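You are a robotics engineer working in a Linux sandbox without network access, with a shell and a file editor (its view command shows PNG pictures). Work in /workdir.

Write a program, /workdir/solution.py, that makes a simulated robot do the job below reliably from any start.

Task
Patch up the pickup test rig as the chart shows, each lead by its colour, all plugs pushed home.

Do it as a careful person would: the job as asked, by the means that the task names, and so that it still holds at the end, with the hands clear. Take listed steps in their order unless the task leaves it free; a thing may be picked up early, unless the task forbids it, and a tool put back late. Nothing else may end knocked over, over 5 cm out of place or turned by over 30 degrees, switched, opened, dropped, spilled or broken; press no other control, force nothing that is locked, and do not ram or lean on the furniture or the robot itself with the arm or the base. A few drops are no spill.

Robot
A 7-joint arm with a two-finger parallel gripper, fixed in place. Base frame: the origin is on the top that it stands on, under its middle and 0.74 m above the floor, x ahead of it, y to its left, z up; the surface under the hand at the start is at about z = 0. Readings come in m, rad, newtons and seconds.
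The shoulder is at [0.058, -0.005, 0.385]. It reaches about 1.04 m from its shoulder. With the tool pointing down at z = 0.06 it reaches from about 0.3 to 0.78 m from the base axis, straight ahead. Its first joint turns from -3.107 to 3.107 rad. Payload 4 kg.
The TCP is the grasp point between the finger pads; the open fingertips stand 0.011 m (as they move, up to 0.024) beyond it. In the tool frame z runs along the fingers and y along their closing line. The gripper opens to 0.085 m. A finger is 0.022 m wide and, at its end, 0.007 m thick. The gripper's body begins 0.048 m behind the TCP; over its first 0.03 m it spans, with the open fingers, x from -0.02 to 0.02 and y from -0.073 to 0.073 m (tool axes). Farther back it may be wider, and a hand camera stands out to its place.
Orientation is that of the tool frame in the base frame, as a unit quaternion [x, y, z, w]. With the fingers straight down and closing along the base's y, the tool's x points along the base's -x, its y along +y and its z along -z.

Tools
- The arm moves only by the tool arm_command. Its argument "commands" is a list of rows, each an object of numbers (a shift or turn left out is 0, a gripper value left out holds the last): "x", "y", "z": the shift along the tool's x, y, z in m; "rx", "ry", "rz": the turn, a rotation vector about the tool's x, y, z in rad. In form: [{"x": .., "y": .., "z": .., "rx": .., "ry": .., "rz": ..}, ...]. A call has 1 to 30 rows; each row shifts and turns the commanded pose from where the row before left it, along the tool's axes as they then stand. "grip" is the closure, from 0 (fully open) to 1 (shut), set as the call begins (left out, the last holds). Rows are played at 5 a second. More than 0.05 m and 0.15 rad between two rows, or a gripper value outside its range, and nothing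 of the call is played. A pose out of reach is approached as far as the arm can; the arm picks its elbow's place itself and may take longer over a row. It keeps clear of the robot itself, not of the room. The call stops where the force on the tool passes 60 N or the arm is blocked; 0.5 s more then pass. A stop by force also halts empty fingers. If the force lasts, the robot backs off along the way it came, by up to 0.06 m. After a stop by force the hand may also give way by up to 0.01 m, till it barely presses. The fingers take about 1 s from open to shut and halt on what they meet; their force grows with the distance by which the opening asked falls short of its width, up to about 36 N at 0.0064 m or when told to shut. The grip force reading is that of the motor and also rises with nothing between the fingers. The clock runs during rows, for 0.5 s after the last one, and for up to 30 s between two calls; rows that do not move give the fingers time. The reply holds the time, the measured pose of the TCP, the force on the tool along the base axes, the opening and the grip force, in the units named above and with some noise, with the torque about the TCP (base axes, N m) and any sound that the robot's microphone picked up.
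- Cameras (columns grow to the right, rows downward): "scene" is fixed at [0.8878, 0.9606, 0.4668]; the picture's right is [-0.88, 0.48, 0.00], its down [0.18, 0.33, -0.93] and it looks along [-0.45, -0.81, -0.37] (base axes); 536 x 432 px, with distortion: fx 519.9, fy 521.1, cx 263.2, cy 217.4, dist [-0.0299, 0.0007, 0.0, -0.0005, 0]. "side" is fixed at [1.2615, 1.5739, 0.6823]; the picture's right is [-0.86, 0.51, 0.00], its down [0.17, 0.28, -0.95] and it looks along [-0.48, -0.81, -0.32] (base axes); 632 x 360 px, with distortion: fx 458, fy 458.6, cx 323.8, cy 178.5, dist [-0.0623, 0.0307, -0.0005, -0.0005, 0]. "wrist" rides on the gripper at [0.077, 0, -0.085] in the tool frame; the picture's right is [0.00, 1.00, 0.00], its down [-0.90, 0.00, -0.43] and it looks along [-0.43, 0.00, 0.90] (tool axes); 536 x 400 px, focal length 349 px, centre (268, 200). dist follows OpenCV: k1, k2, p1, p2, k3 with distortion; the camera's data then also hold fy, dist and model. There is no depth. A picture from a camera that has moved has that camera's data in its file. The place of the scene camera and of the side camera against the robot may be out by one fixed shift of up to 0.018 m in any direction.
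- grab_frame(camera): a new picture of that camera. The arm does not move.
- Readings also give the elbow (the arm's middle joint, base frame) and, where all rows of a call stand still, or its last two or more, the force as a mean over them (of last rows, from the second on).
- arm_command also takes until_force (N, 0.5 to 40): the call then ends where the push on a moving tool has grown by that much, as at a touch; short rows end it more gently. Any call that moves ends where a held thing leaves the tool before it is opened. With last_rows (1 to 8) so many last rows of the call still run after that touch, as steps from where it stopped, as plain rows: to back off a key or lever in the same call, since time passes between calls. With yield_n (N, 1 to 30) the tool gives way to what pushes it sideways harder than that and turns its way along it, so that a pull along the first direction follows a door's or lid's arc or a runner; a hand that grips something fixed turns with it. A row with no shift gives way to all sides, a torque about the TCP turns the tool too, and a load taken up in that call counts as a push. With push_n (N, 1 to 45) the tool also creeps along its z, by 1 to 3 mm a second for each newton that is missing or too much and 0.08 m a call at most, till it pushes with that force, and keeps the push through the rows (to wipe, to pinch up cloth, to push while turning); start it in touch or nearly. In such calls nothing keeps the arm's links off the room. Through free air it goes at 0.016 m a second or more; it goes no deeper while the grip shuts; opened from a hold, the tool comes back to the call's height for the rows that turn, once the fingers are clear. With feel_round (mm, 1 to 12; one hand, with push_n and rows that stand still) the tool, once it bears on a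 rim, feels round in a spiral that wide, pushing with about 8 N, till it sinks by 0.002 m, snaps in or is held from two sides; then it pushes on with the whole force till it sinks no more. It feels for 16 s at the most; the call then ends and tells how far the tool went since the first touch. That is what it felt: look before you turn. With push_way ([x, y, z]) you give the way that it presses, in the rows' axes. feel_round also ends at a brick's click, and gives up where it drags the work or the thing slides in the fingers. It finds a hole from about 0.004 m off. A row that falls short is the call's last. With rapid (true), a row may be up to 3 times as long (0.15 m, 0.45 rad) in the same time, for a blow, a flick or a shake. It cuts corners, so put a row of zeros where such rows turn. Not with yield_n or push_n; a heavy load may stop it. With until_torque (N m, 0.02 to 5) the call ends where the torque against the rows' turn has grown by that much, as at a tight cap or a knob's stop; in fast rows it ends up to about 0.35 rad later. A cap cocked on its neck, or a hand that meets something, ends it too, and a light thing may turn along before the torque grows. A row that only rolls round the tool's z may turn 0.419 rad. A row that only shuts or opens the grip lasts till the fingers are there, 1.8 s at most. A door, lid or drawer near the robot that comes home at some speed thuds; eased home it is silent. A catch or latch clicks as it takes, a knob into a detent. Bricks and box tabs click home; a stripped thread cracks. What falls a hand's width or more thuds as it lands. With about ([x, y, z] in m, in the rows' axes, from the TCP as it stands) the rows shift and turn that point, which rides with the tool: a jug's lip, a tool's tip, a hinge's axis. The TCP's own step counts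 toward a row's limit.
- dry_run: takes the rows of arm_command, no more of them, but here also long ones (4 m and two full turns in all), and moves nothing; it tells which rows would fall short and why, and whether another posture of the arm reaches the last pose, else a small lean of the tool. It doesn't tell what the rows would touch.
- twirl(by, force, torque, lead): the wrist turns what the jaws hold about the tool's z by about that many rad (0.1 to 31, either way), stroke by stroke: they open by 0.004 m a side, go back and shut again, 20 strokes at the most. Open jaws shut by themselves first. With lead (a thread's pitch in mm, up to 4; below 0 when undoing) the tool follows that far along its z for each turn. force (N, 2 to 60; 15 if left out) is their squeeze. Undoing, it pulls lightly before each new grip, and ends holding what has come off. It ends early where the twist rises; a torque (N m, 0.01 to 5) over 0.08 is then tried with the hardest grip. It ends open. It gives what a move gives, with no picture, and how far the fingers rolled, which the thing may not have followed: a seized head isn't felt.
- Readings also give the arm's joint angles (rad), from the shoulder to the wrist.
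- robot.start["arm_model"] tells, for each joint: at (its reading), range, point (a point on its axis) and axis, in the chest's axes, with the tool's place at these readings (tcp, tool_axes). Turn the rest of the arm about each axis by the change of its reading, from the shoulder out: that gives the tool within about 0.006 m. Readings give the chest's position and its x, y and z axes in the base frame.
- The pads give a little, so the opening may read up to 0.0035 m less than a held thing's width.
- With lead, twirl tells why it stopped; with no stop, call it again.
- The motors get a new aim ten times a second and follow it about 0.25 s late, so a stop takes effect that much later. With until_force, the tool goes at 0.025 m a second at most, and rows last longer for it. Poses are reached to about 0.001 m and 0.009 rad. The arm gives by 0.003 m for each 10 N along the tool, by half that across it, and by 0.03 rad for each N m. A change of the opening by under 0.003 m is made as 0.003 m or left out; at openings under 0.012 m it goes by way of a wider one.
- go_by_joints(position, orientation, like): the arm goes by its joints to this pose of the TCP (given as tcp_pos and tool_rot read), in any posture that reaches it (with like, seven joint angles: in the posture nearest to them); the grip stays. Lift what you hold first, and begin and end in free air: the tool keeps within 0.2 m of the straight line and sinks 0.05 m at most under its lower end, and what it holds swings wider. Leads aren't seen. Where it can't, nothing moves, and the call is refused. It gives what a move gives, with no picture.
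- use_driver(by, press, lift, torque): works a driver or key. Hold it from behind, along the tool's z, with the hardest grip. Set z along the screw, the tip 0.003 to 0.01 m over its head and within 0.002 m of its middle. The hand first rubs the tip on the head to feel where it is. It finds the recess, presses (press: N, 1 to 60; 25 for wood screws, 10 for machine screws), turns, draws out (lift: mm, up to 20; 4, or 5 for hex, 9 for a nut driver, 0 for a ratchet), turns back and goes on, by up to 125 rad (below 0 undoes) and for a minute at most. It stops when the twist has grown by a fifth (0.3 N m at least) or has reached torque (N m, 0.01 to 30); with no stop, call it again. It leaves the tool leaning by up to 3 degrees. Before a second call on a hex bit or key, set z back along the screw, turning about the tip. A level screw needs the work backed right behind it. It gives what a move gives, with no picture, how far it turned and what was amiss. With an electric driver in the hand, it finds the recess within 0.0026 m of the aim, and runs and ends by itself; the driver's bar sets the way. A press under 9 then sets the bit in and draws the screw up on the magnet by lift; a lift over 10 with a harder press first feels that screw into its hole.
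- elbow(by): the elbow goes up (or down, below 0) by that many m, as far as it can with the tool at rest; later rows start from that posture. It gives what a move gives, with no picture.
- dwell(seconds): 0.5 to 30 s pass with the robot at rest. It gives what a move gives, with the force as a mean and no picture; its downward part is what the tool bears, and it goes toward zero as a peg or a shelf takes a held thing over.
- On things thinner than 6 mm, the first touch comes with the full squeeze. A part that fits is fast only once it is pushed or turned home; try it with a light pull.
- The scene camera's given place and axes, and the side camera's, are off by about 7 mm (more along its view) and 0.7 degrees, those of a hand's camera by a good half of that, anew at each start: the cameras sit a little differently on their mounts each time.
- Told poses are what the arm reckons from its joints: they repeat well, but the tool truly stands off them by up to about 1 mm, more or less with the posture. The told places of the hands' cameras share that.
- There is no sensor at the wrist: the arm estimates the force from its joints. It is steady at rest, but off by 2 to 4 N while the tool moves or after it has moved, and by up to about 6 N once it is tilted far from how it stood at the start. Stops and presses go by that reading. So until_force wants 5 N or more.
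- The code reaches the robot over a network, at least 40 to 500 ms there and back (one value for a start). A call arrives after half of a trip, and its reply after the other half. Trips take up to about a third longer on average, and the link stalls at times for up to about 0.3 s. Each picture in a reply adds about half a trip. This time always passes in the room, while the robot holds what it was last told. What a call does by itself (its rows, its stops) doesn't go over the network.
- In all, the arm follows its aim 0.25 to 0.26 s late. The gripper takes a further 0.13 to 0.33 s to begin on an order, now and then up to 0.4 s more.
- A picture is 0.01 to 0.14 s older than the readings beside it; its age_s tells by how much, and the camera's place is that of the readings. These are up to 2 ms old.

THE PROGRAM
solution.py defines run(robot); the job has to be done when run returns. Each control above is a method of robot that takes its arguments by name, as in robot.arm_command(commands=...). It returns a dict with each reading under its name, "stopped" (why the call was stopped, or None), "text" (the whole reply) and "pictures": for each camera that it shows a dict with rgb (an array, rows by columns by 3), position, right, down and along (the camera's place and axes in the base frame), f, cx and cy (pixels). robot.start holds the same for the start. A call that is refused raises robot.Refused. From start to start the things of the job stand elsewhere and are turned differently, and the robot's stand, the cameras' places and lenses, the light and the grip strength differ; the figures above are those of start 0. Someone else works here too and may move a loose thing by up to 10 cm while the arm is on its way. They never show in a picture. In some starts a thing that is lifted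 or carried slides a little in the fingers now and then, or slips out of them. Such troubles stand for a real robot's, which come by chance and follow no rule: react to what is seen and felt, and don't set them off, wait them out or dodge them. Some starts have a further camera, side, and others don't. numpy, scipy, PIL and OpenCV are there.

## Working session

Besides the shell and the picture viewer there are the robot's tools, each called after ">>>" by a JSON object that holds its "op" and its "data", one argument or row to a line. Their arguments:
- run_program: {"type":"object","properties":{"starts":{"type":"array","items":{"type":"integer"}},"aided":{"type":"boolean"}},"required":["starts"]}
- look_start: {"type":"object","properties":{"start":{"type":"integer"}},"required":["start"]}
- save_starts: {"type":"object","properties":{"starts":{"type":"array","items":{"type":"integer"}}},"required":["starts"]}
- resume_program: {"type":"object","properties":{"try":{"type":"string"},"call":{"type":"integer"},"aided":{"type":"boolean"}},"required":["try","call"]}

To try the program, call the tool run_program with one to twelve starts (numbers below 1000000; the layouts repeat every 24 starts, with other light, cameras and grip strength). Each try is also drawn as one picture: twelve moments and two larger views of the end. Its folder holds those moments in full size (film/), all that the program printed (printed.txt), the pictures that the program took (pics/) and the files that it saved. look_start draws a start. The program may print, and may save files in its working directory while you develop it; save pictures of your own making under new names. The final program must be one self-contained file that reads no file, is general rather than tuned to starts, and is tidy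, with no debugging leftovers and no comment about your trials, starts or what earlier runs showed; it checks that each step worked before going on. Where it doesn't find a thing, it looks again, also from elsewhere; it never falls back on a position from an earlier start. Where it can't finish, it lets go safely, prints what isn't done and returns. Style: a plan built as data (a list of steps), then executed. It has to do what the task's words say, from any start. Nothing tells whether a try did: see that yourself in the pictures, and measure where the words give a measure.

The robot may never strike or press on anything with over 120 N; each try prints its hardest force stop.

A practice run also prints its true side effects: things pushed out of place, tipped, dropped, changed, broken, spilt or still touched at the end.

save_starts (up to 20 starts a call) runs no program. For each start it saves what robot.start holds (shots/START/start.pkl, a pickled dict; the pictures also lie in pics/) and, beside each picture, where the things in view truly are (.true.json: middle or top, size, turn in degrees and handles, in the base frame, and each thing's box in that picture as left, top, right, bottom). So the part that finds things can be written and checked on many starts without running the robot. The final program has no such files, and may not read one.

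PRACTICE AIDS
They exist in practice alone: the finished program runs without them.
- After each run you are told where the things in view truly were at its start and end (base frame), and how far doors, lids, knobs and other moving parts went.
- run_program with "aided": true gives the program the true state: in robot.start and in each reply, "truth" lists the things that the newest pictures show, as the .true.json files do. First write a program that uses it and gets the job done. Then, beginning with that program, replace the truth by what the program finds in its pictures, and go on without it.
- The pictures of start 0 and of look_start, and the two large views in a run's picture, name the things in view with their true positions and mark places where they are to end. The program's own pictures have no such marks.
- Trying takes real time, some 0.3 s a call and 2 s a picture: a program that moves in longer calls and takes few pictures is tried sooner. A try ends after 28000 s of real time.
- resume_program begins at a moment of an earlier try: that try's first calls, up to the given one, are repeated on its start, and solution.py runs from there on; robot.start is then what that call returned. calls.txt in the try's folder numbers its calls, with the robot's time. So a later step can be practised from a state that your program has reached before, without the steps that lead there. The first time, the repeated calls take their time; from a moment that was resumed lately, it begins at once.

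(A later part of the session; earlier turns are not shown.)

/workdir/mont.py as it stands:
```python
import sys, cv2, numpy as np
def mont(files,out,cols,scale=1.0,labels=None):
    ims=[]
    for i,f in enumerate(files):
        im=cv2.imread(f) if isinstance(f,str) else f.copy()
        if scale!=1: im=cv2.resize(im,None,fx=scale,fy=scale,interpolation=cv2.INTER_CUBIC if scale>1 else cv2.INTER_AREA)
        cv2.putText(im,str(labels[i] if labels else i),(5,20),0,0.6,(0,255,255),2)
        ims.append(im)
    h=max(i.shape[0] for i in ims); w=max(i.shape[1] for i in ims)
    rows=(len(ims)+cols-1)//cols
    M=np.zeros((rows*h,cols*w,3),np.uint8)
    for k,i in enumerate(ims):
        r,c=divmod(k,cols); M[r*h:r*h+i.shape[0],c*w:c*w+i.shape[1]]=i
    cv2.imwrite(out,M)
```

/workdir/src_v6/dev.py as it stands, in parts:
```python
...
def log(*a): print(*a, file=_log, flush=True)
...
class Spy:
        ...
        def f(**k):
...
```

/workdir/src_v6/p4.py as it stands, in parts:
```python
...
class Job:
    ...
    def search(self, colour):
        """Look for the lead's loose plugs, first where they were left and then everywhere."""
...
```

>>> {"op": "run_program", "data": {
  "starts": [147,148,149,151,154,156,157,158,159,162,163,167]
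}}

```text
start 147: the program ran to its end; ended at 1487 s after 564 calls; force stops 0; side effects: pressed on wallx- with the arm or base; picture: runs/025_start147/film.png
truly, at the start (base frame, m): white patch lead middle [0.459, 0.524, 0.003]; white plug middle [0.396, 0.451, 0.006], turned 174.0 degrees; white plug middle [0.43, 0.432, 0.006], turned -156.0 degrees; red patch lead middle [0.066, 0.167, 0.003]; red plug middle [0.115, 0.25, 0.006], turned -118.0 degrees; red plug middle [0.145, 0.223, 0.006], turned 156.0 degrees; yellow patch lead middle [0.636, 0.43, 0.003]; yellow plug middle [0.539, 0.424, 0.006], turned 156.0 degrees; yellow plug middle [0.55, 0.386, 0.006], turned 135.0 degrees; blue patch lead middle [0.17, 0.093, 0.003]; blue plug middle [0.203, 0.185, 0.006], turned 166.0 degrees; blue plug middle [0.237, 0.164, 0.006], turned -42.0 degrees; green patch lead middle [0.76, 0.446, 0.003]; green plug middle [0.704, 0.367, 0.006], turned -180.0 degrees; green plug middle [0.741, 0.351, 0.006], turned -150.0 degrees; purple patch lead middle [0.235, -0.201, 0.003]
truly, at the end (base frame, m): white patch lead middle [0.49, 0.341, 0.018]; white plug middle [0.578, 0.317, 0.042], turned -129.0 degrees; white plug middle [0.528, 0.266, 0.042], turned -133.0 degrees; red patch lead middle [0.453, 0.317, 0.021]; red plug middle [0.553, 0.291, 0.042], turned 46.0 degrees; red plug middle [0.477, 0.215, 0.042], turned -144.0 degrees; yellow patch lead middle [0.393, 0.224, 0.018]; yellow plug middle [0.502, 0.24, 0.042], turned 42.0 degrees; yellow plug middle [0.375, 0.113, 0.042], turned -136.0 degrees; blue patch lead middle [0.354, 0.193, 0.018]; blue plug middle [0.349, 0.088, 0.042], turned 50.0 degrees; blue plug middle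 [0.451, 0.189, 0.042], turned 62.0 degrees; green patch lead middle [0.32, 0.165, 0.022]; green plug middle [0.426, 0.164, 0.042], turned 15.0 degrees; green plug middle [0.324, 0.062, 0.042], turned -131.0 degrees; purple patch lead middle [0.139, -0.276, 0.006]
le 2 - the arm was stopped: the arm was blocked (upper arm on something outside); the commanded pose is now the measured one
plug_in purple 2 - the arm was stopped: the arm was blocked (upper arm on something outside); the commanded pose is now the measured one
plug_in purple 2 - the arm was stopped: the arm was blocked (upper arm on something outside); the commanded pose is now the measured one
plug_in purple 1 - the arm was stopped: the arm was blocked (upper arm on something outside); the commanded pose is now the measured one
plug_in purple 1 - the arm was stopped: the arm was blocked (upper arm on something outside); the commanded pose is now the measured one
plug_in purple 1 - the arm was stopped: the arm was blocked (upper arm on something outside); the commanded pose is now the measured one
plug_in purple 1 - the arm was stopped: the arm was blocked (upper arm on something outside); the commanded pose is now the measured one
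plug_in purple 2 - the arm was stopped: the arm was blocked (upper arm on something outside); the commanded pose is now the measured one
plug_in purple 2 - the arm was stopped: the arm was blocked (upper arm on something outside); the commanded pose is now the measured one
plug_in purple 2 - the arm was stopped: the arm was blocked (upper arm on something outside); the commanded pose is now the measured one
plug_in purple 2 - the arm was stopped: the arm was blocked (upper arm on something outside); the commanded pose is now the measured one
inspect - no clear way leads there
plug_in purple 1 - the arm was stopped: the arm was blocked (upper arm on something outside); the commanded pose is now the measured one
plug_in purple 1 - the arm was stopped: the arm was blocked (upper arm on something outside); the commanded pose is now the measured one
plug_in purple 1 - the arm was stopped: the arm was blocked (upper arm on something outside); the commanded pose is now the measured one
plug_in purple 1 - the lead has been tried too often
plug_in purple 2 - the lead has been tried too often
plug_in purple 2 - the lead has been tried too often
plug_in purple 2 - the lead has been tried too often
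plug_in purple 2 - the lead has been tried too often
inspect - no clear way leads there
inspect - no clear way leads there
inspect - no clear way leads there
inspect - no clear way leads there
retire - no clear way leads there
retire - no clear way leads there
retire - no clear way leads there
retire - no clear way leads there
Not done: purple.

start 148: the program ran to its end; ended at 1376 s after 534 calls; force stops 0; side effects: none; picture: runs/025_start148/film.png
truly, at the start (base frame, m): white patch lead middle [0.136, 0.272, 0.003]; white plug middle [0.161, 0.179, 0.006], turned -130.0 degrees; white plug middle [0.197, 0.197, 0.006], turned -100.0 degrees; red patch lead middle [0.258, -0.203, 0.002]; red plug middle [0.272, -0.131, 0.006], turned -3.0 degrees; red plug middle [0.312, -0.126, 0.006], turned -165.0 degrees; yellow patch lead middle [0.243, 0.369, 0.004]; yellow plug middle [0.212, 0.278, 0.005], turned -7.0 degrees; yellow plug middle [0.251, 0.272, 0.005], turned -7.0 degrees; blue patch lead middle [0.232, -0.354, 0.003]; blue plug middle [0.22, -0.256, 0.006], turned -178.0 degrees; blue plug middle [0.25, -0.263, 0.006], turned 39.0 degrees; green patch lead middle [0.294, 0.393, 0.003]; green plug middle [0.334, 0.305, 0.006], turned -122.0 degrees; green plug middle [0.366, 0.328, 0.006], turned -87.0 degrees; purple patch lead middle [0.285, -0.321, 0.004]
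truly, at the end (base frame, m): white patch lead middle [0.245, 0.2, 0.021]; white plug middle [0.335, 0.161, 0.042], turned 87.0 degrees; white plug middle [0.335, 0.233, 0.042], turned 88.0 degrees; red patch lead middle [0.251, 0.163, 0.024]; red plug middle [0.335, 0.197, 0.042], turned -90.0 degrees; red plug middle [0.335, 0.089, 0.042], turned 99.0 degrees; yellow patch lead middle [0.263, 0.035, 0.027]; yellow plug middle [0.335, 0.125, 0.042], turned 86.0 degrees; yellow plug middle [0.335, -0.055, 0.042], turned 89.0 degrees; blue patch lead middle [0.269, -0.022, 0.031]; blue plug middle [0.335, 0.053, 0.042], turned 93.0 degrees; blue plug middle [0.335, -0.091, 0.042], turned -92.0 degrees; green patch lead middle [0.249, -0.055, 0.025]; green plug middle [0.335, -0.127, 0.042], turned -86.0 degrees; green plug middle [0.335, 0.017, 0.042], turned -85.0 degrees; purple patch lead middle [0.256, -0.104, 0.024]
plug_in red 1 - there is no place to lay the lead
All leads are plugged in.

start 149: the program ran to its end; ended at 778 s after 350 calls; force stops 0; side effects: none; picture: runs/025_start149/film.png
truly, at the start (base frame, m): white patch lead middle [0.74, -0.312, 0.003]; white plug middle [0.741, -0.215, 0.006], turned 39.0 degrees; white plug middle [0.702, -0.223, 0.006], turned 175.0 degrees; red patch lead middle [0.252, 0.186, 0.003]; red plug middle [0.312, 0.11, 0.006], turned 118.0 degrees; red plug middle [0.276, 0.093, 0.006], turned 42.0 degrees; yellow patch lead middle [0.657, -0.256, 0.002]; yellow plug middle [0.582, -0.191, 0.006], turned 82.0 degrees; yellow plug middle [0.571, -0.229, 0.006], turned -168.0 degrees; blue patch lead middle [0.292, 0.058, 0.004]; blue plug middle [0.39, 0.071, 0.006], turned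 85.0 degrees; blue plug middle [0.384, 0.032, 0.006], turned -133.0 degrees; green patch lead middle [0.581, -0.61, 0.003]; green plug middle [0.527, -0.529, 0.006], turned 69.0 degrees; green plug middle [0.499, -0.558, 0.006], turned 99.0 degrees; purple patch lead middle [0.27, 0.013, 0.003]
truly, at the end (base frame, m): white patch lead middle [0.569, -0.279, 0.02]; white plug middle [0.478, -0.315, 0.042], turned -49.0 degrees; white plug middle [0.529, -0.366, 0.042], turned -42.0 degrees; red patch lead middle [0.527, -0.24, 0.024]; red plug middle [0.427, -0.264, 0.042], turned -43.0 degrees; red plug middle [0.504, -0.341, 0.042], turned 135.0 degrees; yellow patch lead middle [0.45, -0.182, 0.024]; yellow plug middle [0.453, -0.29, 0.042], turned -50.0 degrees; yellow plug middle [0.325, -0.163, 0.042], turned 139.0 degrees; blue patch lead middle [0.409, -0.128, 0.018]; blue plug middle [0.402, -0.239, 0.042], turned -40.0 degrees; blue plug middle [0.3, -0.137, 0.042], turned 134.0 degrees; green patch lead middle [0.375, -0.1, 0.026]; green plug middle [0.376, -0.213, 0.042], turned -70.0 degrees; green plug middle [0.274, -0.112, 0.042], turned 136.0 degrees; purple patch lead middle [0.361, -0.079, 0.022]
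All leads are plugged in.

start 151: the program ran to its end; ended at 1123 s after 478 calls; force stops 0; side effects: none; picture: runs/025_start151/film.png
truly, at the start (base frame, m): white patch lead middle [0.194, 0.149, 0.003]; white plug middle [0.159, 0.059, 0.006], turned -143.0 degrees; white plug middle [0.198, 0.052, 0.006], turned -128.0 degrees; red patch lead middle [0.149, -0.392, 0.003]; red plug middle [0.127, -0.298, 0.006], turned -74.0 degrees; red plug middle [0.167, -0.297, 0.006], turned -160.0 degrees; yellow patch lead middle [0.259, 0.123, 0.003]; yellow plug middle [0.27, 0.026, 0.006], turned -83.0 degrees; yellow plug middle [0.308, 0.039, 0.006], turned -129.0 degrees; blue patch lead middle [0.266, -0.365, 0.003]; blue plug middle [0.243, -0.271, 0.006], turned -160.0 degrees; blue plug middle [0.283, -0.27, 0.006], turned -9.0 degrees; green patch lead middle [0.273, 0.238, 0.003]; green plug middle [0.26, 0.142, 0.006], turned 139.0 degrees; green plug middle [0.3, 0.145, 0.006], turned -79.0 degrees; purple patch lead middle [0.378, -0.52, 0.003]
truly, at the end (base frame, m): white patch lead middle [0.246, 0.053, 0.019]; white plug middle [0.335, 0.011, 0.042], turned -86.0 degrees; white plug middle [0.335, 0.083, 0.042], turned -89.0 degrees; red patch lead middle [0.265, -0.018, 0.041]; red plug middle [0.335, 0.047, 0.042], turned -99.0 degrees; red plug middle [0.335, -0.061, 0.042], turned -93.0 degrees; yellow patch lead middle [0.257, -0.118, 0.019]; yellow plug middle [0.335, -0.205, 0.042], turned -90.0 degrees; yellow plug middle [0.335, -0.025, 0.042], turned 91.0 degrees; blue patch lead middle [0.265, -0.156, 0.022]; blue plug middle [0.335, -0.241, 0.042], turned -108.0 degrees; blue plug middle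 [0.335, -0.097, 0.042], turned -96.0 degrees; green patch lead middle [0.261, -0.221, 0.023]; green plug middle [0.335, -0.133, 0.042], turned -81.0 degrees; green plug middle [0.335, -0.277, 0.042], turned 89.0 degrees; purple patch lead middle [0.251, -0.241, 0.02]
All leads are plugged in.

start 154: the program ran to its end; ended at 955 s after 455 calls; force stops 0; side effects: none; picture: runs/025_start154/film.png
truly, at the start (base frame, m): white patch lead middle [0.771, 0.282, 0.003]; white plug middle [0.674, 0.289, 0.006], turned 121.0 degrees; white plug middle [0.679, 0.25, 0.006], turned 151.0 degrees; red patch lead middle [0.142, 0.342, 0.003]; red plug middle [0.237, 0.363, 0.006], turned -165.0 degrees; red plug middle [0.237, 0.323, 0.006], turned 109.0 degrees; yellow patch lead middle [0.652, 0.137, 0.003]; yellow plug middle [0.561, 0.17, 0.006], turned 133.0 degrees; yellow plug middle [0.555, 0.131, 0.006], turned 112.0 degrees; blue patch lead middle [0.235, 0.24, 0.01]; blue plug middle [0.317, 0.269, 0.006], turned -152.0 degrees; blue plug middle [0.298, 0.234, 0.006], turned -124.0 degrees; green patch lead middle [0.829, 0.014, 0.003]; green plug middle [0.754, 0.075, 0.006], turned 86.0 degrees; green plug middle [0.736, 0.039, 0.006], turned 116.0 degrees; purple patch lead middle [0.126, 0.177, 0.003]
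truly, at the end (base frame, m): white patch lead middle [0.599, 0.205, 0.021]; white plug middle [0.561, 0.115, 0.042], turned 5.0 degrees; white plug middle [0.633, 0.115, 0.042], turned -180.0 degrees; red patch lead middle [0.545, 0.204, 0.023]; red plug middle [0.597, 0.115, 0.042], turned -8.0 degrees; red plug middle [0.489, 0.115, 0.042], turned 175.0 degrees; yellow patch lead middle [0.435, 0.185, 0.017]; yellow plug middle [0.525, 0.115, 0.042], turned 180.0 degrees; yellow plug middle [0.345, 0.115, 0.042], turned -169.0 degrees; blue patch lead middle [0.387, 0.197, 0.022]; blue plug middle [0.309, 0.115, 0.042], turned -1.0 degrees; blue plug middle [0.453, 0.115, 0.042], turned 0.0 degrees; green patch lead middle [0.335, 0.193, 0.024]; green plug middle [0.417, 0.115, 0.042], turned -173.0 degrees; green plug middle [0.273, 0.115, 0.042], turned -175.0 degrees; purple patch lead middle [0.312, 0.199, 0.02]
plug_in blue 1 - there is no place to lay the lead
plug_in blue 1 - something lies in the fingers' way
All leads are plugged in.

start 156: the program ran to its end; ended at 826 s after 389 calls; force stops 0; side effects: none; picture: runs/025_start156/film.png
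truly, at the start (base frame, m): white patch lead middle [0.651, 0.208, 0.003]; white plug middle [0.556, 0.189, 0.006], turned 140.0 degrees; white plug middle [0.572, 0.152, 0.006], turned 137.0 degrees; red patch lead middle [0.181, 0.285, 0.003]; red plug middle [0.252, 0.35, 0.006], turned -164.0 degrees; red plug middle [0.273, 0.316, 0.006], turned 139.0 degrees; yellow patch lead middle [0.714, 0.227, 0.005]; yellow plug middle [0.635, 0.289, 0.005], turned -117.0 degrees; yellow plug middle [0.622, 0.245, 0.006], turned -112.0 degrees; blue patch lead middle [0.173, 0.158, 0.003]; blue plug middle [0.27, 0.171, 0.006], turned 106.0 degrees; blue plug middle [0.266, 0.131, 0.006], turned -108.0 degrees; green patch lead middle [0.738, 0.22, 0.005]; green plug middle [0.643, 0.192, 0.006], turned 85.0 degrees; green plug middle [0.668, 0.16, 0.005], turned 117.0 degrees; purple patch lead middle [0.099, 0.206, 0.003]
truly, at the end (base frame, m): white patch lead middle [0.603, 0.204, 0.021]; white plug middle [0.633, 0.115, 0.042], turned -175.0 degrees; white plug middle [0.561, 0.115, 0.042], turned -177.0 degrees; red patch lead middle [0.533, 0.202, 0.026]; red plug middle [0.489, 0.115, 0.042], turned 1.0 degrees; red plug middle [0.597, 0.115, 0.042], turned 0.0 degrees; yellow patch lead middle [0.439, 0.191, 0.022]; yellow plug middle [0.525, 0.115, 0.042], turned -4.0 degrees; yellow plug middle [0.345, 0.115, 0.042], turned -173.0 degrees; blue patch lead middle [0.38, 0.2, 0.021]; blue plug middle [0.453, 0.115, 0.042], turned 177.0 degrees; blue plug middle [0.309, 0.115, 0.042], turned 179.0 degrees; green patch lead middle [0.346, 0.201, 0.025]; green plug middle [0.273, 0.115, 0.042], turned -14.0 degrees; green plug middle [0.417, 0.115,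 0.042], turned -177.0 degrees; purple patch lead middle [0.305, 0.202, 0.029]
plug_in blue 1 - the arm was stopped: the held thing left the tool; the commanded pose is now the measured one
All leads are plugged in.

start 157: the program ran to its end; ended at 1045 s after 451 calls; force stops 0; side effects: none; picture: runs/025_start157/film.png
truly, at the start (base frame, m): white patch lead middle [0.21, 0.244, 0.003]; white plug middle [0.139, 0.179, 0.006], turned 154.0 degrees; white plug middle [0.171, 0.156, 0.006], turned -48.0 degrees; red patch lead middle [0.177, -0.364, 0.003]; red plug middle [0.134, -0.277, 0.006], turned -61.0 degrees; red plug middle [0.173, -0.268, 0.006], turned -147.0 degrees; yellow patch lead middle [0.262, 0.272, 0.004]; yellow plug middle [0.242, 0.173, 0.006], turned 176.0 degrees; yellow plug middle [0.287, 0.18, 0.005], turned -179.0 degrees; blue patch lead middle [0.25, -0.335, 0.003]; blue plug middle [0.225, -0.241, 0.006], turned -159.0 degrees; blue plug middle [0.265, -0.239, 0.006], turned -7.0 degrees; green patch lead middle [0.426, 0.369, 0.003]; green plug middle [0.393, 0.278, 0.006], turned -165.0 degrees; green plug middle [0.433, 0.273, 0.006], turned -135.0 degrees; purple patch lead middle [0.415, -0.421, 0.003]
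truly, at the end (base frame, m): white patch lead middle [0.282, 0.158, 0.027]; white plug middle [0.335, 0.183, 0.042], turned 90.0 degrees; white plug middle [0.335, 0.111, 0.042], turned -91.0 degrees; red patch lead middle [0.275, 0.082, 0.025]; red plug middle [0.335, 0.039, 0.042], turned 90.0 degrees; red plug middle [0.335, 0.147, 0.042], turned -95.0 degrees; yellow patch lead middle [0.27, -0.004, 0.022]; yellow plug middle [0.335, -0.105, 0.042], turned 79.0 degrees; yellow plug middle [0.335, 0.075, 0.042], turned -92.0 degrees; blue patch lead middle [0.259, -0.054, 0.021]; blue plug middle [0.335, -0.141, 0.042], turned -93.0 degrees; blue plug middle [0.335, 0.003, 0.042], turned -90.0 degrees; green patch lead middle [0.25, -0.105, 0.021]; green plug middle [0.335, -0.177, 0.042], turned -86.0 degrees; green plug middle [0.335, -0.033, 0.042], turned -75.0 degrees; purple patch lead middle [0.26, -0.129, 0.02]
plug_in white 1 - there is no place to lay the lead
All leads are plugged in.

start 158: the program ran to its end; ended at 1026 s after 421 calls; force stops 0; side effects: none; picture: runs/025_start158/film.png
truly, at the start (base frame, m): white patch lead middle [0.153, 0.207, 0.003]; white plug middle [0.153, 0.11, 0.006], turned -145.0 degrees; white plug middle [0.192, 0.118, 0.006], turned -115.0 degrees; red patch lead middle [0.201, -0.324, 0.004]; red plug middle [0.201, -0.228, 0.005], turned 10.0 degrees; yellow patch lead middle [0.255, 0.28, 0.003]; yellow plug middle [0.211, 0.194, 0.006], turned -54.0 degrees; yellow plug middle [0.248, 0.183, 0.006], turned -174.0 degrees; blue patch lead middle [0.241, -0.363, 0.003]; blue plug middle [0.244, -0.266, 0.006], turned 83.0 degrees; blue plug middle [0.282, -0.275, 0.006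], turned -20.0 degrees; green patch lead middle [0.279, 0.346, 0.004]; green plug middle [0.256, 0.25, 0.005], turned 174.0 degrees; green plug middle [0.295, 0.252, 0.005], turned 179.0 degrees; purple patch lead middle [0.365, -0.419, 0.003]; purple plug middle [0.306, -0.343, 0.006], turned -73.0 degrees
truly, at the end (base frame, m): white patch lead middle [0.258, 0.177, 0.021]; white plug middle [0.335, 0.111, 0.042], turned 89.0 degrees; white plug middle [0.335, 0.183, 0.042], turned 89.0 degrees; red patch lead middle [0.245, 0.095, 0.025]; red plug middle [0.333, 0.147, 0.042], turned 106.0 degrees; red plug middle [0.335, 0.039, 0.042], turned -122.0 degrees; yellow patch lead middle [0.262, -0.015, 0.027]; yellow plug middle [0.335, 0.075, 0.042], turned -85.0 degrees; yellow plug middle [0.335, -0.105, 0.042], turned 89.0 degrees; blue patch lead middle [0.269, -0.057, 0.018]; blue plug middle [0.335, -0.141, 0.042], turned 90.0 degrees; blue plug middle [0.335, 0.003, 0.042], turned -107.0 degrees; green patch lead middle [0.272, -0.093, 0.019]; green plug middle [0.335, -0.033, 0.042], turned 86.0 degrees; green plug middle [0.335, -0.177, 0.042], turned -86.0 degrees; purple patch lead middle [0.266, -0.126, 0.022]
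All leads are plugged in.

start 159: the program ran to its end; ended at 797 s after 345 calls; force stops 0; side effects: none; picture: runs/025_start159/film.png
truly, at the start (base frame, m): white patch lead middle [0.822, 0.291, 0.003]; white plug middle [0.725, 0.284, 0.006], turned 131.0 degrees; white plug middle [0.736, 0.245, 0.006], turned -85.0 degrees; red patch lead middle [0.228, 0.183, 0.003]; red plug middle [0.306, 0.24, 0.006], turned 174.0 degrees; red plug middle [0.322, 0.204, 0.006], turned 146.0 degrees; yellow patch lead middle [0.691, 0.211, 0.002]; yellow plug middle [0.592, 0.202, 0.006], turned 124.0 degrees; yellow plug middle [0.611, 0.167, 0.006], turned 165.0 degrees; blue patch lead middle [0.158, 0.351, 0.003]; blue plug middle [0.254, 0.342, 0.006], turned 91.0 degrees; blue plug middle [0.243, 0.304, 0.006], turned -118.0 degrees; green patch lead middle [0.835, 0.099, 0.003]; green plug middle [0.738, 0.095, 0.006], turned 128.0 degrees; green plug middle [0.748, 0.056, 0.006], turned 158.0 degrees; purple patch lead middle [0.135, 0.156, 0.003]
truly, at the end (base frame, m): white patch lead middle [0.599, 0.205, 0.021]; white plug middle [0.561, 0.115, 0.042], turned 3.0 degrees; white plug middle [0.633, 0.115, 0.042], turned -176.0 degrees; red patch lead middle [0.529, 0.198, 0.026]; red plug middle [0.489, 0.115, 0.042], turned -2.0 degrees; red plug middle [0.597, 0.115, 0.042], turned 0.0 degrees; yellow patch lead middle [0.446, 0.182, 0.019]; yellow plug middle [0.525, 0.115, 0.042], turned -174.0 degrees; yellow plug middle [0.345, 0.115, 0.042], turned -174.0 degrees; blue patch lead middle [0.382, 0.2, 0.019]; blue plug middle [0.453, 0.115, 0.042], turned 7.0 degrees; blue plug middle [0.309, 0.115, 0.042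], turned 173.0 degrees; green patch lead middle [0.335, 0.194, 0.025]; green plug middle [0.417, 0.115, 0.042], turned -175.0 degrees; green plug middle [0.273, 0.115, 0.042], turned -176.0 degrees; purple patch lead middle [0.311, 0.201, 0.025]
All leads are plugged in.

start 162: the program ran to its end; ended at 998 s after 439 calls; force stops 0; side effects: none; picture: runs/025_start162/film.png
truly, at the start (base frame, m): white patch lead middle [0.169, 0.157, 0.003]; white plug middle [0.155, 0.061, 0.006], turned -153.0 degrees; white plug middle [0.195, 0.064, 0.006], turned -123.0 degrees; red patch lead middle [0.121, -0.386, 0.003]; red plug middle [0.159, -0.298, 0.006], turned -111.0 degrees; red plug middle [0.192, -0.321, 0.006], turned 163.0 degrees; yellow patch lead middle [0.261, 0.264, 0.003]; yellow plug middle [0.251, 0.168, 0.006], turned -123.0 degrees; yellow plug middle [0.291, 0.172, 0.006], turned -144.0 degrees; blue patch lead middle [0.266, -0.504, 0.003]; blue plug middle [0.23, -0.414, 0.006], turned -152.0 degrees; blue plug middle [0.269, -0.407, 0.006], turned -1.0 degrees; green patch lead middle [0.428, 0.283, 0.003]; green plug middle [0.395, 0.192, 0.006], turned -165.0 degrees; green plug middle [0.434, 0.186, 0.006], turned -135.0 degrees; purple patch lead middle [0.381, -0.516, 0.003]
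truly, at the end (base frame, m): white patch lead middle [0.254, 0.072, 0.024]; white plug middle [0.335, 0.011, 0.042], turned 90.0 degrees; white plug middle [0.335, 0.083, 0.042], turned -89.0 degrees; red patch lead middle [0.254, -0.008, 0.034]; red plug middle [0.335, -0.061, 0.042], turned 105.0 degrees; red plug middle [0.335, 0.047, 0.042], turned 91.0 degrees; yellow patch lead middle [0.255, -0.114, 0.022]; yellow plug middle [0.335, -0.205, 0.042], turned -87.0 degrees; yellow plug middle [0.335, -0.025, 0.042], turned -87.0 degrees; blue patch lead middle [0.255, -0.171, 0.02]; blue plug middle [0.335, -0.097, 0.042], turned -90.0 degrees; blue plug middle [0.335, -0.241, 0.042], turned -103.0 degrees; green patch lead middle [0.251, -0.207, 0.02]; green plug middle [0.335, -0.277, 0.042], turned -81.0 degrees; green plug middle [0.335, -0.133, 0.042], turned -87.0 degrees; purple patch lead middle [0.256, -0.233, 0.025]
plug_in red 2 - the arm was stopped: the arm was blocked (arm near the robot's body); the commanded pose is now the measured one
plug_in red 2 - the arm was stopped: the arm was blocked (arm near the robot's body); the commanded pose is now the measured one
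All leads are plugged in.

start 163: the program ran to its end; ended at 1315 s after 546 calls; force stops 0; side effects: none; picture: runs/025_start163/film.png
truly, at the start (base frame, m): white patch lead middle [0.253, 0.259, 0.009]; white plug middle [0.267, 0.166, 0.005], turned -164.0 degrees; white plug middle [0.306, 0.176, 0.006], turned -164.0 degrees; red patch lead middle [0.332, -0.203, 0.002]; red plug middle [0.278, -0.127, 0.006], turned -12.0 degrees; red plug middle [0.312, -0.106, 0.006], turned -143.0 degrees; yellow patch lead middle [0.302, 0.344, 0.003]; yellow plug middle [0.231, 0.277, 0.006], turned 156.0 degrees; yellow plug middle [0.264, 0.254, 0.006], turned 168.0 degrees; blue patch lead middle [0.185, -0.224, 0.003]; blue plug middle [0.215, -0.132, 0.006], turned -17.0 degrees; green patch lead middle [0.446, 0.447, 0.003]; green plug middle [0.412, 0.357, 0.006], turned -166.0 degrees; green plug middle [0.451, 0.35, 0.006], turned -136.0 degrees; purple patch lead middle [0.473, -0.334, 0.003]; patch chart middle [0.594, -0.032, 0.183], turned -90.0 degrees
truly, at the end (base frame, m): white patch lead middle [0.253, 0.203, 0.028]; white plug middle [0.335, 0.161, 0.042], turned 90.0 degrees; white plug middle [0.335, 0.233, 0.042], turned -89.0 degrees; red patch lead middle [0.247, 0.149, 0.032]; red plug middle [0.335, 0.197, 0.042], turned -90.0 degrees; red plug middle [0.335, 0.089, 0.042], turned 90.0 degrees; yellow patch lead middle [0.263, 0.033, 0.027]; yellow plug middle [0.335, 0.125, 0.042], turned -86.0 degrees; yellow plug middle [0.335, -0.055, 0.042], turned 85.0 degrees; blue patch lead middle [0.269, -0.015, 0.022]; blue plug middle [0.335, 0.053, 0.042], turned 94.0 degrees; blue plug middle [0.335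, -0.091, 0.042], turned -91.0 degrees; green patch lead middle [0.269, -0.047, 0.032]; green plug middle [0.335, -0.127, 0.042], turned -89.0 degrees; green plug middle [0.335, 0.017, 0.042], turned -94.0 degrees; purple patch lead middle [0.257, -0.092, 0.022]
plug_in white 1 - the plug has turned too far in the fingers
plug_in red 1 - there is no place to lay the lead
All leads are plugged in.

start 167: the program ran to its end; ended at 852 s after 381 calls; force stops 0; side effects: none; picture: runs/025_start167/film.png
truly, at the start (base frame, m): white patch lead middle [0.313, -0.048, 0.002]; white plug middle [0.272, -0.093, 0.006], turned 114.0 degrees; white plug middle [0.283, -0.131, 0.006], turned -87.0 degrees; red patch lead middle [-0.001, -0.357, 0.003]; red plug middle [0.047, -0.273, 0.006], turned -120.0 degrees; yellow patch lead middle [0.381, 0.068, 0.003]; yellow plug middle [0.331, -0.015, 0.006], turned 165.0 degrees; yellow plug middle [0.369, -0.028, 0.006], turned -113.0 degrees; blue patch lead middle [-0.025, -0.416, 0.004]; blue plug middle [0.045, -0.349, 0.006], turned -53.0 degrees; blue plug middle [0.067, -0.382, 0.005], turned -59.0 degrees; green patch lead middle [0.531, 0.046, 0.003]; green plug middle [0.456, -0.015, 0.006], turned 164.0 degrees; green plug middle [0.487, -0.04, 0.006], turned -166.0 degrees; purple patch lead middle [-0.05, -0.52, 0.003]; purple plug middle [0.0, -0.438, 0.006], turned -58.0 degrees
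truly, at the end (base frame, m): white patch lead middle [0.307, -0.122, 0.018]; white plug middle [0.366, -0.108, 0.042], turned -131.0 degrees; white plug middle [0.315, -0.158, 0.042], turned 8.0 degrees; red patch lead middle [0.241, -0.108, 0.02]; red plug middle [0.341, -0.133, 0.042], turned -140.0 degrees; red plug middle [0.264, -0.209, 0.042], turned -141.0 degrees; yellow patch lead middle [0.194, -0.224, 0.016]; yellow plug middle [0.29, -0.184, 0.042], turned 40.0 degrees; yellow plug middle [0.163, -0.311, 0.042], turned 42.0 degrees; blue patch lead middle [0.15, -0.227, 0.02]; blue plug middle [0.137, -0.337, 0.042], turned -138.0 degrees; blue plug middle [0.239, -0.235, 0.042], turned -139.0 degrees; green patch lead middle [0.115, -0.256, 0.023]; green plug middle [0.214, -0.26, 0.042], turned 43.0 degrees; green plug middle [0.112, -0.362, 0.042], turned 38.0 degrees; purple patch lead middle [0.095, -0.275, 0.019]
All leads are plugged in.
```

```bash
cd /workdir
grep -n -m1 -B14 -A16 'blocked' runs/025_start147/log.txt | cut -c1-175; grep calib runs/025_start147/log.txt | tail -1
```

```text
626-    #421 t=1078 n=13 adz=[0.4635, -0.1086, 0.0241] F=[1.3, -1.4, 3.5] w=0.0000 q=[-1.2, 0.9, -0.2, 2.4, -0.6, -0.3, -2.5] stopped in row 13: the force on the tool changed 
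627-  = touch_down ([0.1934, -0.2326, 0.024, -7.3304, 0.0, 0.0]) 0.0001
628-    #422 t=1084 n=28 adz=[0.569, -0.0798, 0.024] F=[3.6, -1.1, 2.9] w=0.0000 q=[-1.5, 0.9, -0.1, 2.4, -0.4, -0.1, -2.3]  
629-    #423 t=1086 n=7 adz=[0.568, -0.0798, 0.0843] F=[1.8, -2.4, 2.2] w=0.0000 q=[-1.4, 0.7, 0.0, 2.4, -0.4, 0.1, -2.3]  
630- > close_in (purple)
631-  > search (purple)
632-    #424 t=1088 n=0 adz=[0.5698, -0.0801, 0.11] F=[1.4, -2.1, 1.2] w=0.0000 q=[-1.4, 0.6, 0.1, 2.4, -0.3, 0.2, -2.5]  
633-    #425 t=1091 n=0 adz=[0.5688, -0.0851, 0.2562] F=[1.8, -2.3, 1.0] w=0.0000 q=[-0.8, 0.5, 0.8, 2.0, -0.3, 1.1, -2.6]  
634-    #426 picture ['scan', 'search']
635-  = search  True
636-    #427 t=1096 n=1 adz=[0.5686, -0.085, 0.256] F=[1.7, -2.2, 0.8] w=0.0259 q=[-0.8, 0.5, 0.8, 2.0, -0.3, 1.1, -2.6]  
637-    #428 t=1099 n=0 adz=[0.542, -0.0528, 0.2224] F=[1.3, -1.9, 1.9] w=0.0259 q=[-1.5, 0.4, -0.1, 2.2, -0.0, 0.9, -1.8]  
638-    #429 t=1104 n=0 adz=[0.5159, -0.0213, 0.1904] F=[0.0, -2.2, 2.2] w=0.0259 q=[-1.6, 0.4, -0.1, 2.4, -0.2, 0.6, -0.4]  
639-    #430 t=1105 n=0 adz=[0.5156, -0.0213, 0.1367] F=[0.4, -0.8, 0.5] w=0.0259 q=[-1.7, 0.6, -0.1, 2.4, -0.2, 0.4, -0.4]  
640:    #431 t=1108 n=0 adz=[0.5111, -0.0275, 0.0904] F=[0.9, -2.3, 2.4] w=0.0259 q=[-1.7, 0.7, -0.2, 2.5, -0.1, 0.2, -0.5] the arm was blocked (upper arm on something outside
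641-    #432 t=1110 n=0 adz=[0.5161, -0.0211, 0.1368] F=[1.9, -1.5, 2.1] w=0.0259 q=[-1.7, 0.6, -0.2, 2.4, -0.1, 0.4, -0.5]  
642- ! close_in the arm was stopped: the arm was blocked (upper arm on something outside); the commanded pose is now the measured one
643-! plug_in the arm was stopped: the arm was blocked (upper arm on something outside); the commanded pose is now the measured one
644-> recover ()
645- > let_go ()
646-    #433 t=1111 n=1 adz=[0.5161, -0.0211, 0.1367] F=[1.8, -1.5, 2.0] w=0.0259 q=[-1.7, 0.6, -0.2, 2.4, -0.1, 0.4, -0.5]  
647-> plug_in (purple, 1)
648- > close_in (purple)
649-    #434 t=1114 n=0 adz=[0.5163, -0.0213, 0.1096] F=[2.1, -1.3, 3.5] w=0.0259 q=[-1.7, 0.7, -0.2, 2.4, -0.1, 0.3, -0.5]  
650-    #435 t=1115 n=0 adz=[0.5231, -0.0252, 0.0892] F=[1.3, -1.0, 1.7] w=0.0259 q=[-1.7, 0.7, -0.2, 2.4, -0.1, 0.2, -0.5]  
651-    #436 picture ['close_in', 'plug_in']
652-    #437 t=1121 n=0 adz=[0.5156, -0.0206, 0.1107] F=[0.3, -2.2, 2.1] w=0.0259 q=[-1.7, 0.6, -0.2, 2.4, -0.1, 0.3, -0.5]  
653-    #438 t=1128 n=0 adz=[0.5622, -0.0635, 0.11] F=[0.7, -1.2, 1.4] w=0.0259 q=[-1.3, 0.6, 0.2, 2.4, -0.7, 0.1, -2.5]  
654-    #439 t=1129 n=0 adz=[0.5624, -0.063, 0.0837] F=[0.7, -1.4, 2.4] w=0.0259 q=[-1.4, 0.7, 0.0, 2.4, -0.7, 0.0, -2.4]  
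655-    #440 picture ['close_in', 'plug_in']
656- = close_in  G(purple at [0.5708, -0.0772, 0.003] yaw 2.59 tilt -0.00 lean [ 0. -0.] op 0.026 hold 0.60 cost 1.60 tip [0.028 0.    0.021]) INDIRECT CORD
  = calibrate ['12:0-11', '5:0-5', '5:6-11', '12:0-11'] [ 1.6  3.   0.2 -4.4  0.2 -5.4] 0.35 [0.446  0.1701] 5.4941
```

```bash
cd /workdir && grep -m1 -B8 -A14 'blocked' runs/025_start162/log.txt | cut -c1-165; grep calib runs/025_start162/log.txt | tail -1; grep -E 'seat_in' runs/025_start158/log.txt | tr -d ' ' | tr '\n' ' '
```

```text
  > search (red)
    #264 t=632 n=0 adz=[-0.1759, 0.014, 0.1903] F=[-0.2, 1.6, -2.2] w=0.0196 q=[0.4, 0.4, -0.0, 2.3, 0.3, 0.6, 2.5]  
    #265 t=635 n=0 adz=[-0.2773, 0.0503, 0.2886] F=[-0.4, 0.2, -1.5] w=0.0196 q=[1.2, 0.0, 0.3, 2.3, 0.4, 0.7, 2.5]  
    #266 t=638 n=0 adz=[-0.3383, 0.1639, 0.296] F=[0.6, -0.5, -1.4] w=0.0196 q=[2.4, -0.4, 1.0, 2.4, 0.6, 0.7, 2.6]  
    #267 picture ['scan', 'search']
  = search  True
    #268 t=641 n=1 adz=[-0.3383, 0.1638, 0.296] F=[0.7, -0.4, -0.8] w=0.0256 q=[2.4, -0.4, 1.0, 2.4, 0.6, 0.7, 2.6]  
    #269 t=649 n=0 adz=[-0.3695, 0.1442, 0.2485] F=[-0.1, -0.4, -0.3] w=0.0256 q=[1.7, 0.1, 0.6, 2.4, 0.2, 0.4, 0.0]  
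    #270 t=651 n=0 adz=[-0.3488, 0.1064, 0.2337] F=[0.5, 0.0, -2.3] w=0.0256 q=[1.6, 0.2, 0.6, 2.4, 0.1, 0.4, -0.2] the arm was blocked (arm near the robot's body); 
    #271 t=653 n=0 adz=[-0.3692, 0.1441, 0.2484] F=[-0.4, 1.2, -0.3] w=0.0256 q=[1.6, 0.1, 0.4, 2.4, 0.2, 0.4, 0.0]  
 ! close_in the arm was stopped: the arm was blocked (arm near the robot's body); the commanded pose is now the measured one
! plug_in the arm was stopped: the arm was blocked (arm near the robot's body); the commanded pose is now the measured one
> recover ()
 > let_go ()
    #272 t=654 n=1 adz=[-0.3692, 0.1441, 0.2485] F=[-0.3, 1.2, -0.4] w=0.0256 q=[1.6, 0.1, 0.4, 2.4, 0.2, 0.4, 0.0]  
> plug_in (red, 2)
 > close_in (red)
    #273 t=657 n=0 adz=[-0.366, 0.128, 0.2331] F=[0.0, 1.3, -2.4] w=0.0256 q=[1.6, 0.2, 0.5, 2.4, 0.1, 0.4, -0.2] the arm was blocked (arm near the robot's body); th
    #274 t=658 n=0 adz=[-0.3696, 0.1443, 0.2483] F=[0.0, 0.8, -1.4] w=0.0256 q=[1.6, 0.1, 0.4, 2.4, 0.2, 0.4, -0.0]  
 ! close_in the arm was stopped: the arm was blocked (arm near the robot's body); the commanded pose is now the measured one
! plug_in the arm was stopped: the arm was blocked (arm near the robot's body); the commanded pose is now the measured one
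> recover ()
 > let_go ()
  = calibrate ['11:1-11', '3:2-4', '5:6-11', '12:0-11'] [-2.7  2.5  2.2 -4.8 -1.4  3.1] 0.31 [ 0.3451 -0.1139] -0.0032
=seat_in(_,9)-0.0003 =seat_in(_,5)0.0005 =seat_in(_,10)0.0000 =seat_in(_,6)0.0001 =seat_in(_,8)0.0004 =seat_in(_,3)0.0003 =seat_in(_,0)0.0058 =seat_in(_,0)0.0059 =seat_in(_,0)0.0057 =seat_in(_,0)0.0005 =seat_in(_,2)0.0001 =seat_in(_,1)0.0022 =seat_in(_,4)0.0006 =seat_in(_,11)-0.0001 =seat_in(_,7)0.0004 =seat_in(_,0)-0.0001 =seat_in(_,1)0.0019 =seat_in(_,2)-0.0001 =seat_in(_,3)0.0004 =seat_in(_,4)0.0006 =seat_in(_,5)0.0006 =seat_in(_,6)0.0003 =seat_in(_,7)0.0003 =seat_in(_,8)-0.0002 =seat_in(_,9)-0.0002 =seat_in(_,10)-0.0002 =seat_in(_,11)-0.0002 
```

```bash
cd /workdir && grep -B12 -A1 'seat_in (_, 1) 0.0022' runs/025_start158/log.txt | cut -c1-150 | sed 's/q=\[.*\] *stopped.*/ STOP/'; grep -B12 'seat_in (_, 1) 0.0022' runs/025_start158/log.txt | grep -c snap; python3 - <<'E'
import glob,re,numpy as np
# seats measured after a snap vs. without, and at inspection
A={'snap':[],'none':[],'insp':[]}
for d in sorted(glob.glob('runs/01[67]_*')+glob.glob('runs/02[125]_*')):
    snap=False;insp=False
    for l in open(d+'/log.txt'):
        if '> insert' in l or '> take_at_socket' in l: snap=False
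        if 'snap' in l: snap=True
        if l.startswith('> '): insp='inspect' in l
        m=re.search(r'seat_in \(_, (\d+)\) (-?[\d.]+)',l)
        if m: A['insp' if insp else 'snap' if snap else 'none'].append((float(m.group(2))*1e3,d[-3:],m.group(1)))
for k,v in A.items():
    x=np.array([a[0] for a in v]); print(k,len(x),np.histogram(x,[-9,-1.5,-1,-.5,0,.5,1,1.25,1.5,1.75,2,2.5,3,4,20])[0],[(round(a[0],1),a[1],a[2]) for a in v if 1.25<a[0]<3.5][:30])
E
```

```text
    #319 t=768 n=6 adz=[-0.1617, 0.0392, 0.0604] F=[-0.1, -0.1, -1.3] w=0.0108 q=[0.6, 0.8, 0.1, 2.4, 0.9, -0.1, 1.7]  
    #320 picture ['insert', 'plug_in']
  = correct d=[-0.  -0.  -0.3] tip=[-33.1   0.3  18.8] tilt 0.015 -> 0.007
    #321 t=769 n=2 adz=[-0.162, 0.0388, 0.0608] F=[-2.0, -0.5, -0.6] w=0.0108 q=[0.6, 0.8, 0.1, 2.4, 0.9, -0.1, 1.7]  
    #322 t=774 n=19 adz=[-0.1611, 0.0205, 0.0607] F=[4.2, -2.2, -2.8] w=0.0108  STOP
  = pin_at (1) [0.0005, -0.0127, 0.0001]
 > push_home (1)
  > let_go ()
    #323 t=774 n=1 adz=[-0.1613, 0.0206, 0.0605] F=[2.7, -1.0, -4.6] w=0.0108 q=[0.5, 0.8, -0.0, 2.3, 0.9, 0.0, 1.7]  
    #324 t=776 n=1 adz=[-0.1612, 0.0205, 0.0605] F=[-0.7, -0.6, -0.9] w=0.0191 q=[0.5, 0.8, -0.0, 2.3, 0.9, 0.0, 1.7]  
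    #325 t=778 n=6 adz=[-0.1617, 0.0235, 0.1211] F=[-0.1, -0.7, 0.3] w=0.0191 q=[0.2, 0.6, -0.4, 2.3, 0.8, 0.3, 1.8]  
    #326 picture ['push_home', 'plug_in']
  = seat_in (_, 1) 0.0022
> plug_in (red, 2)
1
snap 599 [  2  11  37 108 249 144  26  13   3   2   2   0   2   0] [(3.3, 't43', '3'), (1.4, '114', '0'), (1.8, 't49', '10'), (1.3, 't49', '8'), (1.3, 't49', '9'), (1.9, 't49', '11'), (1.4, 't51', '3'), (1.4, 't51', '0'), (1.3, 't56', '11'), (1.3, 't76', '8'), (1.5, '133', '3'), (2.1, '133', '0'), (1.7, '133', '1'), (1.4, '140', '8'), (1.4, '142', '11'), (1.3, '142', '10'), (1.3, '151', '10'), (1.5, '154', '0'), (1.4, '157', '1'), (2.2, '158', '1'), (1.3, '159', '1')]
none 87 [ 0  0  0  0  0  0  0  0  0  0  0  0 31 56] [(3.2, 't43', '3'), (3.3, 't43', '3'), (3.3, 't43', '3'), (3.2, 't43', '3'), (3.2, 't43', '3'), (3.2, 't42', '6'), (3.4, 't42', '6'), (3.2, 't42', '6'), (3.2, 't42', '6'), (3.4, 't42', '6'), (3.3, 't42', '6'), (3.2, 't42', '6'), (3.2, 't42', '6'), (3.2, 't42', '6'), (3.2, 't42', '6'), (3.3, '163', '3')]
insp 646 [  1  10  44 180 264 106  13   9   6   1   1   1  10   0] [(3.3, 't43', '3'), (3.0, 't43', '3'), (3.0, 't42', '6'), (3.3, 't42', '6'), (3.1, 't42', '6'), (3.2, 't42', '6'), (2.8, 't42', '6'), (3.4, 't42', '6'), (1.3, 't52', '8'), (1.7, 't49', '8'), (1.5, 't49', '9'), (1.4, 't49', '10'), (1.5, 't51', '3'), (1.7, 't76', '8'), (1.3, 't76', '9'), (1.3, 't76', '10'), (1.4, '133', '1'), (2.1, '133', '3'), (1.3, '139', '3'), (1.4, '140', '8'), (1.3, '154', '1'), (1.6, '154', '3'), (1.6, '156', '11'), (1.9, '158', '1'), (1.3, '159', '3')]
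```

```bash
cd /workdir && grep -E 'close_in  G\(purple|drag_out|touch_down|^! ' runs/025_start147/log.txt | awk '/purple|drag_out/{f=1} f' | cut -c1-150 | head -24; python3 - <<'E'
import cv2,glob
from mont import mont
fs=sorted(glob.glob('runs/025_start147/film/*'))
fs=[fs[-4],fs[-2],fs[-1]]
mont([cv2.imread(f) for f in fs],'tmp/m.png',3,0.8,[f[-12:] for f in fs])
E
```

```text
 = close_in  G(purple at [0.3219, -0.0855, 0.0055] yaw 1.69 tilt 0.35 lean [ 0.28 -0.22] op 0.026 hold 0.39 cost 2.11 tip [-0.0291  0.      0.0328])
  = touch_down ([0.2709, -0.1261, 0.0263, -5.3778, 0.2753, -0.2161]) 0.0001
! plug_in there is no place to lay the lead
 > drag_out (purple)
  = touch_down ([0.1934, -0.2326, 0.024, -7.3304, 0.0, 0.0]) 0.0001
! plug_in the arm was stopped: the arm was blocked (upper arm on something outside); the commanded pose is now the measured one
 = close_in  G(purple at [0.5708, -0.0772, 0.003] yaw 2.59 tilt -0.00 lean [ 0. -0.] op 0.026 hold 0.60 cost 1.60 tip [0.028 0.    0.021]) INDIRECT CO
  ! touch_down the arm was stopped: stopped in row 13: the arm was blocked (upper arm on something outside); the commanded pose is now the measured on
! plug_in the arm was stopped: stopped in row 13: the arm was blocked (upper arm on something outside); the commanded pose is now the measured one
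! plug_in the arm was stopped: the arm was blocked (upper arm on something outside); the commanded pose is now the measured one
! plug_in the arm was stopped: the arm was blocked (upper arm on something outside); the commanded pose is now the measured one
! plug_in the arm was stopped: the arm was blocked (upper arm on something outside); the commanded pose is now the measured one
! plug_in the arm was stopped: the arm was blocked (upper arm on something outside); the commanded pose is now the measured one
! plug_in the arm was stopped: the arm was blocked (upper arm on something outside); the commanded pose is now the measured one
! plug_in the arm was stopped: the arm was blocked (upper arm on something outside); the commanded pose is now the measured one
! plug_in the arm was stopped: the arm was blocked (upper arm on something outside); the commanded pose is now the measured one
! plug_in the arm was stopped: the arm was blocked (upper arm on something outside); the commanded pose is now the measured one
! plug_in the arm was stopped: the arm was blocked (upper arm on something outside); the commanded pose is now the measured one
! plug_in the arm was stopped: the arm was blocked (upper arm on something outside); the commanded pose is now the measured one
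! plug_in the arm was stopped: the arm was blocked (upper arm on something outside); the commanded pose is now the measured one
! plug_in the arm was stopped: the arm was blocked (upper arm on something outside); the commanded pose is now the measured one
! plug_in the arm was stopped: the arm was blocked (upper arm on something outside); the commanded pose is now the measured one
! inspect no clear way leads there
! plug_in the arm was stopped: the arm was blocked (upper arm on something outside); the commanded pose is now the measured one
```

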